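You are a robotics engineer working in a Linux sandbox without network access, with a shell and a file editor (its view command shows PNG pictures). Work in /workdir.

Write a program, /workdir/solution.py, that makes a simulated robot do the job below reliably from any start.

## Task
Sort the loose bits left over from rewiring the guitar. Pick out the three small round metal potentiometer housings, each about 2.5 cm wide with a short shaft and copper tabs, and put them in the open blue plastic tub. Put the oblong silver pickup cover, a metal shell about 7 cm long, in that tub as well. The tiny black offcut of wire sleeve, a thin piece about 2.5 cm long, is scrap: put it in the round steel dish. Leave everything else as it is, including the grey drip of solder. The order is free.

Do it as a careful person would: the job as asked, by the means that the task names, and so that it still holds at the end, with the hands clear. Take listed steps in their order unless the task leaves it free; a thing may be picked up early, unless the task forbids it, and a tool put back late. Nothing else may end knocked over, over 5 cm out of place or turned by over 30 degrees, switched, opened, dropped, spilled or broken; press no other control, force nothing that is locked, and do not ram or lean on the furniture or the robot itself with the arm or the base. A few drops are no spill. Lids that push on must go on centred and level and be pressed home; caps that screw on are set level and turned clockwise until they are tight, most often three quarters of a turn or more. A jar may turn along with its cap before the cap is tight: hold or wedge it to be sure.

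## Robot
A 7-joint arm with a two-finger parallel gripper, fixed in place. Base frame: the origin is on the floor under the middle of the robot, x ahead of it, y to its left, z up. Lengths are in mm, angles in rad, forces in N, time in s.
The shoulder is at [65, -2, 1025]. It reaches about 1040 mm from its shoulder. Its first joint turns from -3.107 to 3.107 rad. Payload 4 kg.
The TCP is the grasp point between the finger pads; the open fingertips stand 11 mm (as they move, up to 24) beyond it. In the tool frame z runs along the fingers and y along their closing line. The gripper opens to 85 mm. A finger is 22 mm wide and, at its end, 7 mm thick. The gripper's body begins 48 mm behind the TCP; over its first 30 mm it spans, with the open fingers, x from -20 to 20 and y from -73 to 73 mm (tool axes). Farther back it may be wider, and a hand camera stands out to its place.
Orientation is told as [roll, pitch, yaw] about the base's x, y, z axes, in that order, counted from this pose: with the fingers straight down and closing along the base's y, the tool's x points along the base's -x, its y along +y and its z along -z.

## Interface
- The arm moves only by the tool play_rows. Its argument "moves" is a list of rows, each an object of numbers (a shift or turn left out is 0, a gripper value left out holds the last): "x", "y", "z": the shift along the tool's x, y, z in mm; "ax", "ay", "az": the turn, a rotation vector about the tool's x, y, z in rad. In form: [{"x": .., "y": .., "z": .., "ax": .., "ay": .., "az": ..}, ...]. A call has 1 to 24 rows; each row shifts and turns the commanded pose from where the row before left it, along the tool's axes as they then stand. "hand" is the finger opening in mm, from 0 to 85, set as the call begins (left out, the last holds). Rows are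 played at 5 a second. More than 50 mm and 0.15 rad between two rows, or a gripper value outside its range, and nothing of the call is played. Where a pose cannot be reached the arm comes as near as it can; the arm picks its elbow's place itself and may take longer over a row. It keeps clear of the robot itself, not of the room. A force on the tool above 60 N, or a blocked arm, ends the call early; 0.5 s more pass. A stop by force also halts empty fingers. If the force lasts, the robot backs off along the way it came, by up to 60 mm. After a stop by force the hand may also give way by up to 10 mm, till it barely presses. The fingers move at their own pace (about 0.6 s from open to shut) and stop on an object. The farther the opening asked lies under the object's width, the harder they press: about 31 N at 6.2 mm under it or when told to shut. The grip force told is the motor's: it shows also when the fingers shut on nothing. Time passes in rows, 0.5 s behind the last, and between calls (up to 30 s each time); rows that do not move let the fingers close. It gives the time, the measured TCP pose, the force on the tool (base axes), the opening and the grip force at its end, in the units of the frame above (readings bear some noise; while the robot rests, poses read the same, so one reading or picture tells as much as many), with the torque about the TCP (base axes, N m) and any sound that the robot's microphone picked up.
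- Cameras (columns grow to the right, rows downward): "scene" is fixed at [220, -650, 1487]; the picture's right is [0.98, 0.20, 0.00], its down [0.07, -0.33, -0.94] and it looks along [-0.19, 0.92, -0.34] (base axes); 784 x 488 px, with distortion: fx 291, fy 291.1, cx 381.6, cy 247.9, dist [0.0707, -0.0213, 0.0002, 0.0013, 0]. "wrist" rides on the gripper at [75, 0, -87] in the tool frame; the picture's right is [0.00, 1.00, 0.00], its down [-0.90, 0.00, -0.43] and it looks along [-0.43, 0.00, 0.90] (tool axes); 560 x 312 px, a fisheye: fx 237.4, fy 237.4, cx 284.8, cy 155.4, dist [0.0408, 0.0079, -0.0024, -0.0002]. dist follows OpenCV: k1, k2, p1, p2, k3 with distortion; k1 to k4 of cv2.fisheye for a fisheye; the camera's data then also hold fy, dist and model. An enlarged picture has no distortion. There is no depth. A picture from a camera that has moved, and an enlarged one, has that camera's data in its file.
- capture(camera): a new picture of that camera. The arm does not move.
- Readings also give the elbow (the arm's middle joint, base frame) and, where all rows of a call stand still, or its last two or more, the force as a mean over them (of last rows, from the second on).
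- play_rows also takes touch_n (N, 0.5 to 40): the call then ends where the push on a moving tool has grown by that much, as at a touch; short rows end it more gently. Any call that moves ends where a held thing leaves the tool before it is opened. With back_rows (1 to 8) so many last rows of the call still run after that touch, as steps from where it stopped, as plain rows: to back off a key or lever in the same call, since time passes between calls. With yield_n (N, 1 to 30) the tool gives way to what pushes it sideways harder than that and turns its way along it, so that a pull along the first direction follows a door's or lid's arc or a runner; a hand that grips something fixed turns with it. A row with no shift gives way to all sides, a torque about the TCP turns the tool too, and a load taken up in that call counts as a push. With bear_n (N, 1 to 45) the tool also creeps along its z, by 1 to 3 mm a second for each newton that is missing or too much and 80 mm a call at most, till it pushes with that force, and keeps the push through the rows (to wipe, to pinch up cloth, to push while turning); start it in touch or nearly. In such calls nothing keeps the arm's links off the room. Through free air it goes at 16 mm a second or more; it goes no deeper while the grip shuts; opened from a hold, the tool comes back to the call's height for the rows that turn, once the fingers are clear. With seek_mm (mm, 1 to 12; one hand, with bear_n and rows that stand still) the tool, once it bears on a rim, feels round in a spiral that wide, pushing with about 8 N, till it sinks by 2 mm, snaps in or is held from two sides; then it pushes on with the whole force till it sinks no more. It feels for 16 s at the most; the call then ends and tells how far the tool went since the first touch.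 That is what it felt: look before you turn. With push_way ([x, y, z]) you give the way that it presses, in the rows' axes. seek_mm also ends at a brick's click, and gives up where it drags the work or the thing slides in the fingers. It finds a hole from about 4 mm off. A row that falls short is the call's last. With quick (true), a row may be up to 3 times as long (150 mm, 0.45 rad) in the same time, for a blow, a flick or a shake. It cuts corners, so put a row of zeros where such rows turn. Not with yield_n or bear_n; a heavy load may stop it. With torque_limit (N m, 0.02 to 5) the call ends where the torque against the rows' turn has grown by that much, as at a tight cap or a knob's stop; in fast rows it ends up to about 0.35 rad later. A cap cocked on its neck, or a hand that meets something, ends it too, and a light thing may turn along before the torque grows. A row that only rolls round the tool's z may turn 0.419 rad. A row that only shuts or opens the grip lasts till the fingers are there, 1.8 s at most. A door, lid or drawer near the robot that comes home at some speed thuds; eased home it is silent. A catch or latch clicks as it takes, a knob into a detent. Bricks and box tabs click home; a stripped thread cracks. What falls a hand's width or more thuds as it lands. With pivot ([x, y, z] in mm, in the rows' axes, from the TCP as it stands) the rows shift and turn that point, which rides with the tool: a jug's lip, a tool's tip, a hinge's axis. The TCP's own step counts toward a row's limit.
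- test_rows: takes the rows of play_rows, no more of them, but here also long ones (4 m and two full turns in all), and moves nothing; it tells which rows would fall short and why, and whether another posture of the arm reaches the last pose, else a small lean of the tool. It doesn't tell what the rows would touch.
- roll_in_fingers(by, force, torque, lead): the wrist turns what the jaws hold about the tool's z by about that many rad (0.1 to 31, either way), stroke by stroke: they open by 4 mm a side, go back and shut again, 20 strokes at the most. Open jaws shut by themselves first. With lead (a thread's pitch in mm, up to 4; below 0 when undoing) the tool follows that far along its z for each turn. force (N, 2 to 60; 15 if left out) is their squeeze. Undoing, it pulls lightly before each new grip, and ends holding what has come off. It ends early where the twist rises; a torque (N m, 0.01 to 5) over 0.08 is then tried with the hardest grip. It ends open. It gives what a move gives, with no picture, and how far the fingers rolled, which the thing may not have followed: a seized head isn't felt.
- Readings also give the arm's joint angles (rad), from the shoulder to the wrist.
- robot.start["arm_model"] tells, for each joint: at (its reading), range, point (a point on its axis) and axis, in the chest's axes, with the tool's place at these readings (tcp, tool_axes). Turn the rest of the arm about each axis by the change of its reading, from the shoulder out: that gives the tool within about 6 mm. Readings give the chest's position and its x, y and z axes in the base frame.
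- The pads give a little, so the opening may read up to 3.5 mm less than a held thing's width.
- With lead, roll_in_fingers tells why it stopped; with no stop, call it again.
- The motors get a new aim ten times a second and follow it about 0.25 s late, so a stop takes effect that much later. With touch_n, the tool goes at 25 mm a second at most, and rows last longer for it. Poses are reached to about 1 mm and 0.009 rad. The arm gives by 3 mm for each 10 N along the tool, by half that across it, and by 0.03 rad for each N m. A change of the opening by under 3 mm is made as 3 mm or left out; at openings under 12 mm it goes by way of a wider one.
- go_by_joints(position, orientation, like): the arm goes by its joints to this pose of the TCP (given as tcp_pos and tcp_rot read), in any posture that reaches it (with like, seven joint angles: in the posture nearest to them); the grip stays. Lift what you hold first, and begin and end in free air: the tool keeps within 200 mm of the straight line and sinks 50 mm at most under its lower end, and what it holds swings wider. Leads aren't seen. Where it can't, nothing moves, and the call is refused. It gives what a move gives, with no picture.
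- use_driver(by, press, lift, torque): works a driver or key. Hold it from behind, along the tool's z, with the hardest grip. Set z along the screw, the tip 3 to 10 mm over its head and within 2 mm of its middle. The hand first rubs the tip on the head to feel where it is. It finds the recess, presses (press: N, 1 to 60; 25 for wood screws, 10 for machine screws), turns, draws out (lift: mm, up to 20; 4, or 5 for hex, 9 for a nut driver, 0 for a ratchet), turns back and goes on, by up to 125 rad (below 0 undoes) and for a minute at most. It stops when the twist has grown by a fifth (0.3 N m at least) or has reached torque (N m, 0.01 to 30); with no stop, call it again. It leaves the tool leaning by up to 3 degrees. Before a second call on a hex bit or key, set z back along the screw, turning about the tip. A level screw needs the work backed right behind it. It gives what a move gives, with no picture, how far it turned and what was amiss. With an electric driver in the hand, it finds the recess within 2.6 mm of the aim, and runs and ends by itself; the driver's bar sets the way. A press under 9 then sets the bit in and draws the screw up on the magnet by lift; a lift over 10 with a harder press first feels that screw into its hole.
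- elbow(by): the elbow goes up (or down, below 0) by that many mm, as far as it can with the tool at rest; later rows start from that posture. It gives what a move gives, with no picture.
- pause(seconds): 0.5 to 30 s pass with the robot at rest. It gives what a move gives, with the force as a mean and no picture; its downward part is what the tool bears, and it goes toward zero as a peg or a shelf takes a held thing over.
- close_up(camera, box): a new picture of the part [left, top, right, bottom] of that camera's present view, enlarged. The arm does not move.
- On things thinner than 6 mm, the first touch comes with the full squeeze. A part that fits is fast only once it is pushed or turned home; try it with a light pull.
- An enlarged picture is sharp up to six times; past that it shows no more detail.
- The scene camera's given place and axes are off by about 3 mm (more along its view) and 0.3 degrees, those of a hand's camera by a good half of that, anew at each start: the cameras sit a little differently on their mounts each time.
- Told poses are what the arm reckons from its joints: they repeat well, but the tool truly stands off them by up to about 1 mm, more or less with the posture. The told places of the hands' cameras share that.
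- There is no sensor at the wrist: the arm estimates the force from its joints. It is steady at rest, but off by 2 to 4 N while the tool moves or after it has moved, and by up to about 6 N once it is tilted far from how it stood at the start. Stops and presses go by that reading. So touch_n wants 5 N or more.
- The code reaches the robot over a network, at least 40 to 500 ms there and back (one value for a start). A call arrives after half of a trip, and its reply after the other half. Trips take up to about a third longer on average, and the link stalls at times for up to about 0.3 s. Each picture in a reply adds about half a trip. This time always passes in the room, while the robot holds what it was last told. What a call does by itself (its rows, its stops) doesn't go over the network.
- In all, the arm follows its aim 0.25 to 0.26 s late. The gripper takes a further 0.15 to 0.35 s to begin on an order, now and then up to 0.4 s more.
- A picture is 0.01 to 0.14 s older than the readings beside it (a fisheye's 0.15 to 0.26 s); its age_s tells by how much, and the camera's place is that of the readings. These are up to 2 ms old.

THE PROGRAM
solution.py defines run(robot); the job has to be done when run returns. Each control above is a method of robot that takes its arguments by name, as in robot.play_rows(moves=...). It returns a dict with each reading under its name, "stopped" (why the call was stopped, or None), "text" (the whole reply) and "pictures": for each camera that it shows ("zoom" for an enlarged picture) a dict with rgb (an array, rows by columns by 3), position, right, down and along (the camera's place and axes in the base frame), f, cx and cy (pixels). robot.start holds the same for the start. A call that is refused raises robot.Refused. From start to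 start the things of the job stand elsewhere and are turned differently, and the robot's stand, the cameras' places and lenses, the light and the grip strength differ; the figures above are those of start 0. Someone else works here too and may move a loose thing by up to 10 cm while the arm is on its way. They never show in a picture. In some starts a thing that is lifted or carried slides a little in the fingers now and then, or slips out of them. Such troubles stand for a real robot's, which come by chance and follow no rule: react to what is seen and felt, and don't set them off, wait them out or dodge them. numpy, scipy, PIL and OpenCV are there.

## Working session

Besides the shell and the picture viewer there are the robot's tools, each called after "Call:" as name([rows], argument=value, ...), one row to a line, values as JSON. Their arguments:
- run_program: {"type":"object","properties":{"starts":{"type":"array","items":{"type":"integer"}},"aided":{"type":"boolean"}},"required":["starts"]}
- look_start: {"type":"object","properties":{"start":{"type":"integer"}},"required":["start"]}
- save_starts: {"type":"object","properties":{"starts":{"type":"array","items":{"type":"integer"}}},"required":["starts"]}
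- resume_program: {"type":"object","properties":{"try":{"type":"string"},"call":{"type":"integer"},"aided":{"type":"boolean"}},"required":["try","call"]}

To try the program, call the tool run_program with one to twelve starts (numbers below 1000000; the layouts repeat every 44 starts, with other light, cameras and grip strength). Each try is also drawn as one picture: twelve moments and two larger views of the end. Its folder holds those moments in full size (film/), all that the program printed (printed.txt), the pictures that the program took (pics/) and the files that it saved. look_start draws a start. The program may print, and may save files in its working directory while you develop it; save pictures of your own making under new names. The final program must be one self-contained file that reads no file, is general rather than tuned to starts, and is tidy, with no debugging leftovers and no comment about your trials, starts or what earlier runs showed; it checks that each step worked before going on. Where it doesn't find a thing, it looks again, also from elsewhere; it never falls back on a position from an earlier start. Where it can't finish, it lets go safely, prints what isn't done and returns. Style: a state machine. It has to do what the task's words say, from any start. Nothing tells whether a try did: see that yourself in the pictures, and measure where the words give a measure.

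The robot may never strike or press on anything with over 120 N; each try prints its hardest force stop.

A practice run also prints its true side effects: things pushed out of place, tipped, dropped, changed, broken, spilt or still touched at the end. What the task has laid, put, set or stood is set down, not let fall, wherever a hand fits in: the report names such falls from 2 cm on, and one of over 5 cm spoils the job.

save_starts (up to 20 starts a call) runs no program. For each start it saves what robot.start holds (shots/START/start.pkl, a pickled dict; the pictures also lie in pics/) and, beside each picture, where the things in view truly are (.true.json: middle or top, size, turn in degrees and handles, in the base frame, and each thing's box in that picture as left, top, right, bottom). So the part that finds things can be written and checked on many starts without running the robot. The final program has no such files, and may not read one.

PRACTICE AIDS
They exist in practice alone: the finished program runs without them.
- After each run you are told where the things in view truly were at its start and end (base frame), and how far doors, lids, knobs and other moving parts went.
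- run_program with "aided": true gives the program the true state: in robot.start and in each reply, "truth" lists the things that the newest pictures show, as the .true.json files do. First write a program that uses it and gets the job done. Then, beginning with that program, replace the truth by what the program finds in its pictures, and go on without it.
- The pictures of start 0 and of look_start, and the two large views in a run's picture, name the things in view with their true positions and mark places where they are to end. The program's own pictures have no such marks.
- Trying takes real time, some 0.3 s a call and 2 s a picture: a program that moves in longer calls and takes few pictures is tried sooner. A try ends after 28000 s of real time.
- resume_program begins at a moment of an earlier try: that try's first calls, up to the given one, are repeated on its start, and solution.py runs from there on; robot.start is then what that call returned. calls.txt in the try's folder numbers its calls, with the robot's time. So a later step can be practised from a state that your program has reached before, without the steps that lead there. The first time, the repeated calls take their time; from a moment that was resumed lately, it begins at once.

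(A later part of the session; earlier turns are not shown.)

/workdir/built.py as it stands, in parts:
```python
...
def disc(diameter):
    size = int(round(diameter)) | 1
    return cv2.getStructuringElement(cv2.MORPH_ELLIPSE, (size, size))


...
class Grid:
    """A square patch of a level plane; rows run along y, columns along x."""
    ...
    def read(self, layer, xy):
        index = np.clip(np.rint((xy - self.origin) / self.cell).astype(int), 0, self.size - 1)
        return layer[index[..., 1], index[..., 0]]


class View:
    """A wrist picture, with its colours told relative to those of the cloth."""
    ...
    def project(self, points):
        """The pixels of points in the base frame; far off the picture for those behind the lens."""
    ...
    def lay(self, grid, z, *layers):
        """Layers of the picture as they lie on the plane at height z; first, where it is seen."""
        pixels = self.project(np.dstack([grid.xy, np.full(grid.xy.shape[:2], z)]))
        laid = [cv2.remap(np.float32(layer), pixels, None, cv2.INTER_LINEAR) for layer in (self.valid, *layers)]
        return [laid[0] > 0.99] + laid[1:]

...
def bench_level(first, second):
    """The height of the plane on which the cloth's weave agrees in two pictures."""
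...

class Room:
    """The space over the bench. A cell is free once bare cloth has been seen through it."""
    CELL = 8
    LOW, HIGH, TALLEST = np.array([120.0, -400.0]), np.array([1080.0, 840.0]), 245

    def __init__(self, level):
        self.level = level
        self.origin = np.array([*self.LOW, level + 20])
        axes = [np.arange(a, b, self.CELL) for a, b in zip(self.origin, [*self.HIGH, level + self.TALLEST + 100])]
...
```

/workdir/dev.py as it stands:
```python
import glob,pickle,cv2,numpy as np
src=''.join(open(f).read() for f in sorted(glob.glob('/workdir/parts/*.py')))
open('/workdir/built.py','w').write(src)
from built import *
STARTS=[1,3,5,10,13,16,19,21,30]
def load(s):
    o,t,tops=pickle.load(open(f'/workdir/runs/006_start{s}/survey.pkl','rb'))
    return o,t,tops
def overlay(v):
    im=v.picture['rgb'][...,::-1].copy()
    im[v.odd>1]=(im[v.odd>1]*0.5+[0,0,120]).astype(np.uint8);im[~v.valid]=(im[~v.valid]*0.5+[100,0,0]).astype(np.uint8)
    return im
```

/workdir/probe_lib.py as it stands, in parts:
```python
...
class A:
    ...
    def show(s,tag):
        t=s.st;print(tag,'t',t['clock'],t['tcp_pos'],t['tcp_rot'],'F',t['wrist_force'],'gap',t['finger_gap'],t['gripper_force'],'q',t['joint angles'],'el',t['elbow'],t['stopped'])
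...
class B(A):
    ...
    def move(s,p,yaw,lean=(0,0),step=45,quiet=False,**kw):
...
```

View /workdir/m1.png

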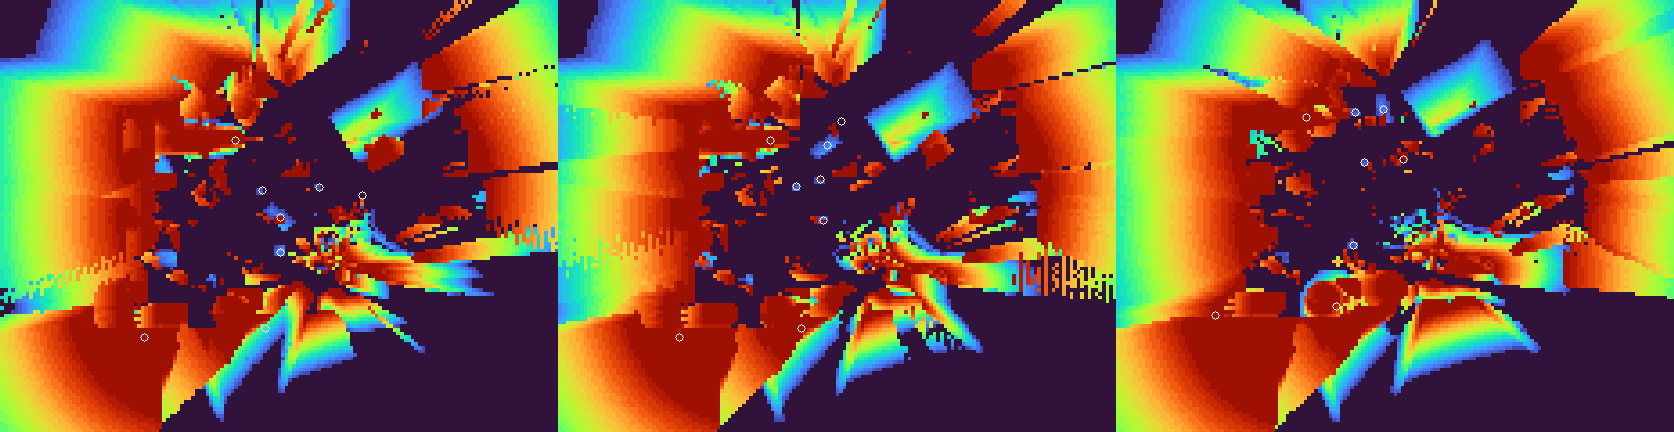

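```bash
cd /workdir; cat probe_lib.py > solution.py; cat >> solution.py <<'E'
def run(robot):
    a=B(robot);out=[]
    p=np.array(robot.start['tcp_pos']);az=np.arctan2(p[1],p[0]-60)
    if az>0.7:
        for b in (az,(az+0.3)/2,0.3):
            a.move([60+190*np.cos(b),190*np.sin(b),1100],min(0,b-0.8),quiet=True)
    t=0.445
    a.st=robot.go_by_joints(position=[450.4,99.6,1060],orientation=[0,0.445,-2.889],like=[-1.204, 0.379, -1.829, 1.953, 0.641, 0.923, -0.611]);a.yaw=-2.889
    a.show('home')
    for x,y in [(460,100),(630,40),(780,100),(740,280),(570,280),(410,390)]:
        az=np.arctan2(y,x-60)
        a.move([x-45,y,1060],az-np.pi,[t*np.cos(az),t*np.sin(az)],quiet=True)
        out.append(robot.capture(camera='wrist')['pictures']['wrist'])
        a.move([x,y,1060],az-np.pi,[t*np.cos(az),t*np.sin(az)],quiet=True)
        out.append(robot.capture(camera='wrist')['pictures']['wrist'])
        out.append(robot.close_up(camera='wrist',box=[160,0,410,250])['pictures']['zoom'])
    a.show('end')
    pickle.dump(out,open('survey.pkl','wb'))
E
```

```text
(no output)
```

Call:
run_program(starts=[19,23,27])

```text
start 19: the program ran to its end; ended at 32 s after 34 calls; force stops 0; side effects: none; picture: runs/007_start19/film.png
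truly, at the start (base frame, mm): spare pot middle [592.0, 267.0, 770.0], turned -43.0 degrees; parts tub middle [330.0, 520.0, 782.0], turned -90.0 degrees; spare pot middle [672.0, 200.0, 770.0], turned 7.0 degrees; spare pot middle [566.0, 223.0, 770.0], turned 15.0 degrees; pickup cover middle [489.0, 236.0, 767.0], turned -93.0 degrees; steel parts dish middle [350.0, 250.0, 781.0], turned 180.0 degrees; extension lead middle [167.0, 262.0, 1496.0]; angled jack plug middle [443.0, 376.0, 766.0], turned 85.0 degrees; extension socket middle [368.0, 65.0, 783.0], turned -10.0 degrees
truly, at the end (base frame, mm): spare pot middle [592.0, 267.0, 770.0], turned -43.0 degrees; parts tub middle [330.0, 520.0, 782.0], turned -90.0 degrees; spare pot middle [672.0, 200.0, 770.0], turned 7.0 degrees; spare pot middle [566.0, 223.0, 770.0], turned 15.0 degrees; pickup cover middle [489.0, 236.0, 767.0], turned -93.0 degrees; sleeve offcut middle [868.0, 131.0, 762.0], turned 1.0 degrees; steel parts dish middle [350.0, 250.0, 781.0], turned 180.0 degrees; angled jack plug middle [443.0, 376.0, 766.0], turned 85.0 degrees; small pick bag middle [503.0, 478.0, 769.0], turned 175.0 degrees; guitar lead middle [547.0, 483.0, 764.0]; drill clutch ring middle [768.0, 349.0, 958.0], turned to 0.0 degrees (shut 0.0, open 180.0); sixth string tuning peg middle [366.0, 672.0, 807.0], turned to 0.0 degrees (shut 0.0, open 360.0); drill chuck middle [768.0, 317.0, 958.0], turned to 0.0 degrees (shut 0.0, open 360.0); drill direction switch middle [771.0, 403.0, 928.0], slid to -4.0 (shut -4.0, open 4.0); fifth string tuning peg middle [326.0, 671.0, 808.0], turned to 0.0 degrees (shut 0.0, open 360.0); drill trigger middle [767.0, 384.0, 911.0], slid to -0.0 (shut 0.0, open 7.0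)
truly, parts that move: drill chuck turns from 0 (shut) to 360 (open) degrees: 0 at the start, 0 to 0 on the way, 0 at the end; drill clutch ring turns from 0 (shut) to 180 (open) degrees: 0 at the start, 0 to 0 on the way, 0 at the end; soldering iron switch slides from 0 (shut) to 8 (open) mm: 0 at the start, 0 to 0 on the way, 0 at the end; drill trigger slides from 0 (shut) to 7 (open) mm: -0 at the start, -0 to -0 on the way, -0 at the end; drill battery release latch turns from 0 (shut) to 12 (open) degrees: -0 at the start, -0 to -0 on the way, -0 at the end; tuner power key slides from 0 (shut) to 2 (open) mm: -0 at the start, -0 to -0 on the way, -0 at the end; sixth string tuning peg turns from 0 (shut) to 360 (open) degrees: 0 at the start, 0 to 0 on the way, 0 at the end; fifth string tuning peg turns from 0 (shut) to 360 (open) degrees: 0 at the start, 0 to 0 on the way, 0 at the end
home t 12.5 [450.8, 99.5, 1060.1] [0.002, 0.443, -2.889] F [-0.5, 0.9, 0.5] gap 85.1 0.0 q [-1.204, 0.368, -1.817, 1.948, 0.621, 0.923, -0.588] el [100.1, -140.9, 1419.8] None
end t 32.0 [408.7, 390.2, 1059.6] [0.0, 0.438, -2.302] F [-1.9, 0.7, 0.4] gap 85.1 0.1 q [-0.017, 0.541, -1.347, 1.63, 0.796, 1.04, -0.642] el [271.0, -14.0, 1388.9] None

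start 23: the program ran to its end; ended at 34 s after 31 calls; force stops 0; side effects: none; picture: runs/007_start23/film.png
truly, at the start (base frame, mm): spare pot middle [549.0, 271.0, 770.0], turned -97.0 degrees; parts tub middle [380.0, 520.0, 782.0], turned -90.0 degrees; spare pot middle [702.0, 167.0, 770.0], turned 109.0 degrees; spare pot middle [701.0, 260.0, 770.0], turned 166.0 degrees; pickup cover middle [787.0, 160.0, 767.0], turned -74.0 degrees; steel parts dish middle [400.0, 250.0, 781.0], turned 180.0 degrees; soldering iron middle [496.0, -78.0, 835.0], turned -11.0 degrees; dry tip sponge middle [514.0, 11.0, 811.0], turned 169.0 degrees; soldering iron plug middle [410.0, 20.0, 783.0], turned -10.0 degrees; extension socket middle [418.0, 65.0, 783.0], turned -10.0 degrees; soldering stand middle [499.0, -64.0, 804.0], turned 169.0 degrees; marker pen cap middle [334.0, -81.0, 767.0], turned -172.0 degrees; soldering iron cord middle [547.0, -52.0, 767.0]; marker pen middle [340.0, -127.0, 766.0], turned -172.0 degrees
truly, at the end (base frame, mm): spare pot middle [549.0, 271.0, 770.0], turned -97.0 degrees; parts tub middle [380.0, 520.0, 782.0], turned -90.0 degrees; spare pot middle [702.0, 167.0, 770.0], turned 109.0 degrees; spare pot middle [701.0, 260.0, 770.0], turned 166.0 degrees; pickup cover middle [787.0, 160.0, 767.0], turned -74.0 degrees; sleeve offcut middle [524.0, 224.0, 762.0], turned 105.0 degrees; steel parts dish middle [400.0, 250.0, 781.0], turned 180.0 degrees; angled jack plug middle [493.0, 376.0, 766.0], turned 85.0 degrees; small pick bag middle [553.0, 478.0, 769.0], turned 175.0 degrees; guitar lead middle [597.0, 483.0, 764.0]; sixth string tuning peg middle [417.0, 671.0, 807.0], turned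 to 0.0 degrees (shut 0.0, open 360.0); fifth string tuning peg middle [377.0, 671.0, 808.0], turned to 0.0 degrees (shut 0.0, open 360.0); fourth string tuning peg middle [337.0, 671.0, 810.0], turned to 0.0 degrees (shut 0.0, open 360.0); straight jack plug middle [616.0, 595.0, 765.0], turned 16.0 degrees; drill clutch ring middle [818.0, 349.0, 958.0], turned to 0.0 degrees (shut 0.0, open 180.0); drill chuck middle [818.0, 316.0, 958.0], turned to 0.0 degrees (shut 0.0, open 360.0)
truly, parts that move: drill chuck turns from 0 (shut) to 360 (open) degrees: 0 at the start, 0 to 0 on the way, 0 at the end; soldering iron switch slides from 0 (shut) to 8 (open) mm: 0 at the start, 0 to 0 on the way, 0 at the end; drill clutch ring turns from 0 (shut) to 180 (open) degrees: 0 at the start, 0 to 0 on the way, 0 at the end; drill trigger slides from 0 (shut) to 7 (open) mm: -0 at the start, -0 to -0 on the way, -0 at the end; drill battery release latch turns from 0 (shut) to 12 (open) degrees: -0 at the start, -0 to -0 on the way, -0 at the end; tuner power key slides from 0 (shut) to 2 (open) mm: -0 at the start, -0 to -0 on the way, -0 at the end; fourth string tuning peg turns from 0 (shut) to 360 (open) degrees: 0 at the start, 0 to 0 on the way, 0 at the end; fifth string tuning peg turns from 0 (shut) to 360 (open) degrees: 0 at the start, 0 to 0 on the way, 0 at the end
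home t 9.3 [450.1, 99.3, 1059.8] [-0.002, 0.443, -2.889] F [-0.8, -0.2, 0.6] gap 85.2 0.0 q [-1.21, 0.37, -1.82, 1.948, 0.62, 0.922, -0.588] el [98.9, -142.1, 1419.1] None
end t 33.2 [410.6, 390.6, 1059.5] [-0.004, 0.438, -2.302] F [-1.4, 0.3, 0.7] gap 85.2 0.0 q [-0.019, 0.546, -1.347, 1.627, 0.794, 1.04, -0.635] el [273.1, -15.0, 1388.1] None

start 27: the program ran to its end; ended at 39 s after 31 calls; force stops 0; side effects: none; picture: runs/007_start27/film.png
truly, at the start (base frame, mm): spare pot middle [505.0, 345.0, 770.0], turned 49.0 degrees; parts tub middle [330.0, 620.0, 782.0], turned -90.0 degrees; spare pot middle [578.0, 335.0, 770.0], turned 86.0 degrees; spare pot middle [713.0, 329.0, 770.0], turned 35.0 degrees; pickup cover middle [637.0, 348.0, 767.0], turned -85.0 degrees; steel parts dish middle [350.0, 350.0, 781.0], turned 180.0 degrees; soldering iron switch middle [442.0, -3.0, 846.0], slid to 0.0 (shut 0.0, open 8.0); soldering iron middle [447.0, 22.0, 835.0], turned -11.0 degrees; soldering stand middle [449.0, 36.0, 804.0], turned 169.0 degrees; dry tip sponge middle [464.0, 111.0, 811.0], turned 169.0 degrees; soldering iron cord middle [497.0, 48.0, 767.0]; marker pen middle [290.0, -27.0, 766.0], turned -172.0 degrees; wiring jig middle [640.0, -160.0, 777.0], turned 180.0 degrees; marker pen cap middle [284.0, 19.0, 767.0], turned -172.0 degrees; soldering iron plug middle [360.0, 120.0, 783.0], turned -10.0 degrees; solder reel middle [543.0, -298.0, 773.0], turned 180.0 degrees
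truly, at the end (base frame, mm): spare pot middle [505.0, 345.0, 770.0], turned 49.0 degrees; parts tub middle [330.0, 620.0, 782.0], turned -90.0 degrees; spare pot middle [578.0, 335.0, 770.0], turned 86.0 degrees; spare pot middle [713.0, 329.0, 770.0], turned 35.0 degrees; pickup cover middle [637.0, 348.0, 767.0], turned -85.0 degrees; steel parts dish middle [350.0, 350.0, 781.0], turned 180.0 degrees; angled jack plug middle [443.0, 476.0, 766.0], turned 85.0 degrees; small pick bag middle [503.0, 578.0, 769.0], turned 175.0 degrees; extension socket middle [368.0, 165.0, 783.0], turned -10.0 degrees; drill chuck middle [768.0, 417.0, 958.0], turned to 0.0 degrees (shut 0.0, open 360.0); solder drip middle [593.0, 258.0, 761.0], turned -180.0 degrees; drill clutch ring middle [768.0, 449.0, 958.0], turned to 0.0 degrees (shut 0.0, open 180.0); dry tip sponge middle [464.0, 111.0, 811.0], turned 169.0 degrees; guitar lead middle [547.0, 583.0, 764.0]; soldering iron plug middle [360.0, 120.0, 783.0], turned -10.0 degrees; drill trigger middle [767.0, 483.0, 911.0], slid to -0.0 (shut 0.0, open 7.0)
truly, parts that move: soldering iron switch slides from 0 (shut) to 8 (open) mm: 0 at the start, 0 to 0 on the way, 0 at the end; drill chuck turns from 0 (shut) to 360 (open) degrees: 0 at the start, 0 to 0 on the way, 0 at the end; drill clutch ring turns from 0 (shut) to 180 (open) degrees: 0 at the start, 0 to 0 on the way, 0 at the end; drill trigger slides from 0 (shut) to 7 (open) mm: -0 at the start, -0 to -0 on the way, -0 at the end; drill battery release latch turns from 0 (shut) to 12 (open) degrees: -0 at the start, -0 to -0 on the way, -0 at the end
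home t 7.3 [450.8, 99.4, 1060.2] [0.0, 0.442, -2.887] F [-0.4, -0.6, -1.1] gap 85.2 0.0 q [-1.201, 0.377, -1.82, 1.946, 0.628, 0.93, -0.595] el [101.0, -144.0, 1418.1] None
end t 37.5 [410.0, 389.8, 1059.8] [-0.005, 0.441, -2.304] F [0.5, 0.9, -1.2] gap 85.2 0.2 q [-0.028, 0.548, -1.358, 1.63, 0.799, 1.038, -0.642] el [273.1, -16.0, 1386.9] None
```

```bash
cd /workdir
python3 - <<'E'
p='parts/30_find.py';s=open(p).read()
s=s[:s.index('class Room:')]
s+='''def stereo_points(first, second, level):
    """Points on the things that stand over the bench, from two pictures a step apart along x."""
    grid = Grid(second.eye[:2], 480, 1.5)
    seen, images = [], []
    for view in (first, second):
        valid, *channels = view.lay(grid, level, *view.picture["rgb"].transpose(2, 0, 1))
        seen.append(valid)
        images.append(np.uint8(255 * (np.dstack(channels) / 255) ** 0.7))
    matcher = cv2.StereoSGBM_create(minDisparity=-24, numDisparities=80, blockSize=5, P1=400, P2=2400,
                                    disp12MaxDiff=1, uniquenessRatio=15, speckleWindowSize=150, speckleRange=1)
    shift = matcher.compute(*images) / 16
    rows, columns = np.nonzero(seen[0] & (shift > 0))
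    shift = shift[rows, columns]
    good = seen[1][rows, np.maximum(columns - np.rint(shift).astype(int), 0)]
    share = shift * grid.cell / (shift * grid.cell + second.eye[0] - first.eye[0])
    on_bench = np.column_stack([grid.xy[rows, columns], np.full(len(rows), level)])
    return (on_bench + share[:, None] * (first.eye - on_bench))[good]


class Room:
    """What stands over the bench, in cells: found by stereo, cleared where bare cloth shows through."""
    CELL = 8
    LOWEST, TALLEST = 28, 250

    def __init__(self, level):
        self.level = level
        self.origin = np.array([80.0, -480.0, level])
        self.hits = np.zeros((130, 170, 50), np.int32)
        self.distance = np.full(self.hits.shape, 1000, np.float32)
        self.views = []

    def add(self, first, second):
        points = stereo_points(first, second, self.level)
        rise = points[:, 2] - self.level
        index = np.rint((points[(rise > self.LOWEST) & (rise < self.TALLEST)] - self.origin) / self.CELL).astype(int)
        np.add.at(self.hits, tuple(index[((index >= 0) & (index < self.hits.shape)).all(1)].T), 1)
        self.views += [first, second]

    def settle(self):
        taken = self.hits >= 6
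        points = np.argwhere(taken) * self.CELL + self.origin
        denials = np.zeros(len(points), int)
        for view in self.views:
            bare = cv2.erode(np.uint8(view.valid & (view.odd < 0.7)), disc(7), borderValue=0)
            denials += ndimage.map_coordinates(bare, view.project(points).T[::-1], order=0)
        taken[taken] = denials < 2
        labels, _ = ndimage.label(taken, np.ones((3, 3, 3)))
        taken &= np.bincount(labels.ravel())[labels] >= 12
        self.taken = taken
        if taken.any():
            self.distance = ndimage.distance_transform_edt(~taken).astype(np.float32) * self.CELL

    def clearance(self, points):
        index = np.moveaxis((points - self.origin) / self.CELL, -1, 0)
        above = np.maximum(index[2] - self.hits.shape[2], 0) * self.CELL
        return ndimage.map_coordinates(self.distance, index, order=1, mode="nearest") + above


'''
open(p,'w').write(s)
E
cat > t4.py <<'E'
from dev import *
import time
ims=[]
for s,dish in ((19,(350,250)),(23,(400,250)),(27,(350,350))):
    o=pickle.load(open(f'runs/007_start{s}/survey.pkl','rb'))
    vs=[View(p,85) for p in o]
    level,c=bench_level(vs[2],vs[5])
    t0=time.time();r=Room(level)
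    for i in range(0,18,3): r.add(vs[i],vs[i+1])
    r.settle();print(level,time.time()-t0,[r.clearance(np.array([[dish[0]+x,dish[1]+y,z]])).round() for x,y,z in ((418,7,958),(418,45,958),(502,39,960),(471,39,860),(418,60,800),(99,-314,840),(18,-185,805))])
    H=(r.taken*(np.arange(50)*8)).max(2)
    im=cv2.applyColorMap(np.uint8(H),cv2.COLORMAP_TURBO)[::-1,::-1];im=cv2.resize(im,None,fx=3.3,fy=3.3,interpolation=0)
    for x,y in ((0,0),(-20,270),(418,7),(502,39)):
        cv2.circle(im,(int((-480+169.5*8-dish[1]-y)/8*3.3),int((80+129.5*8-dish[0]-x)/8*3.3)),4,(255,255,255),1)
    ims.append(im)
cv2.imwrite('m1.png',np.hstack(ims))
E
python3 t4.py
```

```text
761.9000000000001 1.3587307929992676 [array([24.]), array([0.]), array([1.]), array([0.]), array([9.]), array([35.]), array([69.])]
762.0999999999999 1.1324663162231445 [array([31.]), array([0.]), array([6.]), array([6.]), array([2.]), array([0.]), array([68.])]
758.7 1.1632709503173828 [array([35.]), array([0.]), array([3.]), array([1.]), array([0.]), array([2.]), array([13.])]
```

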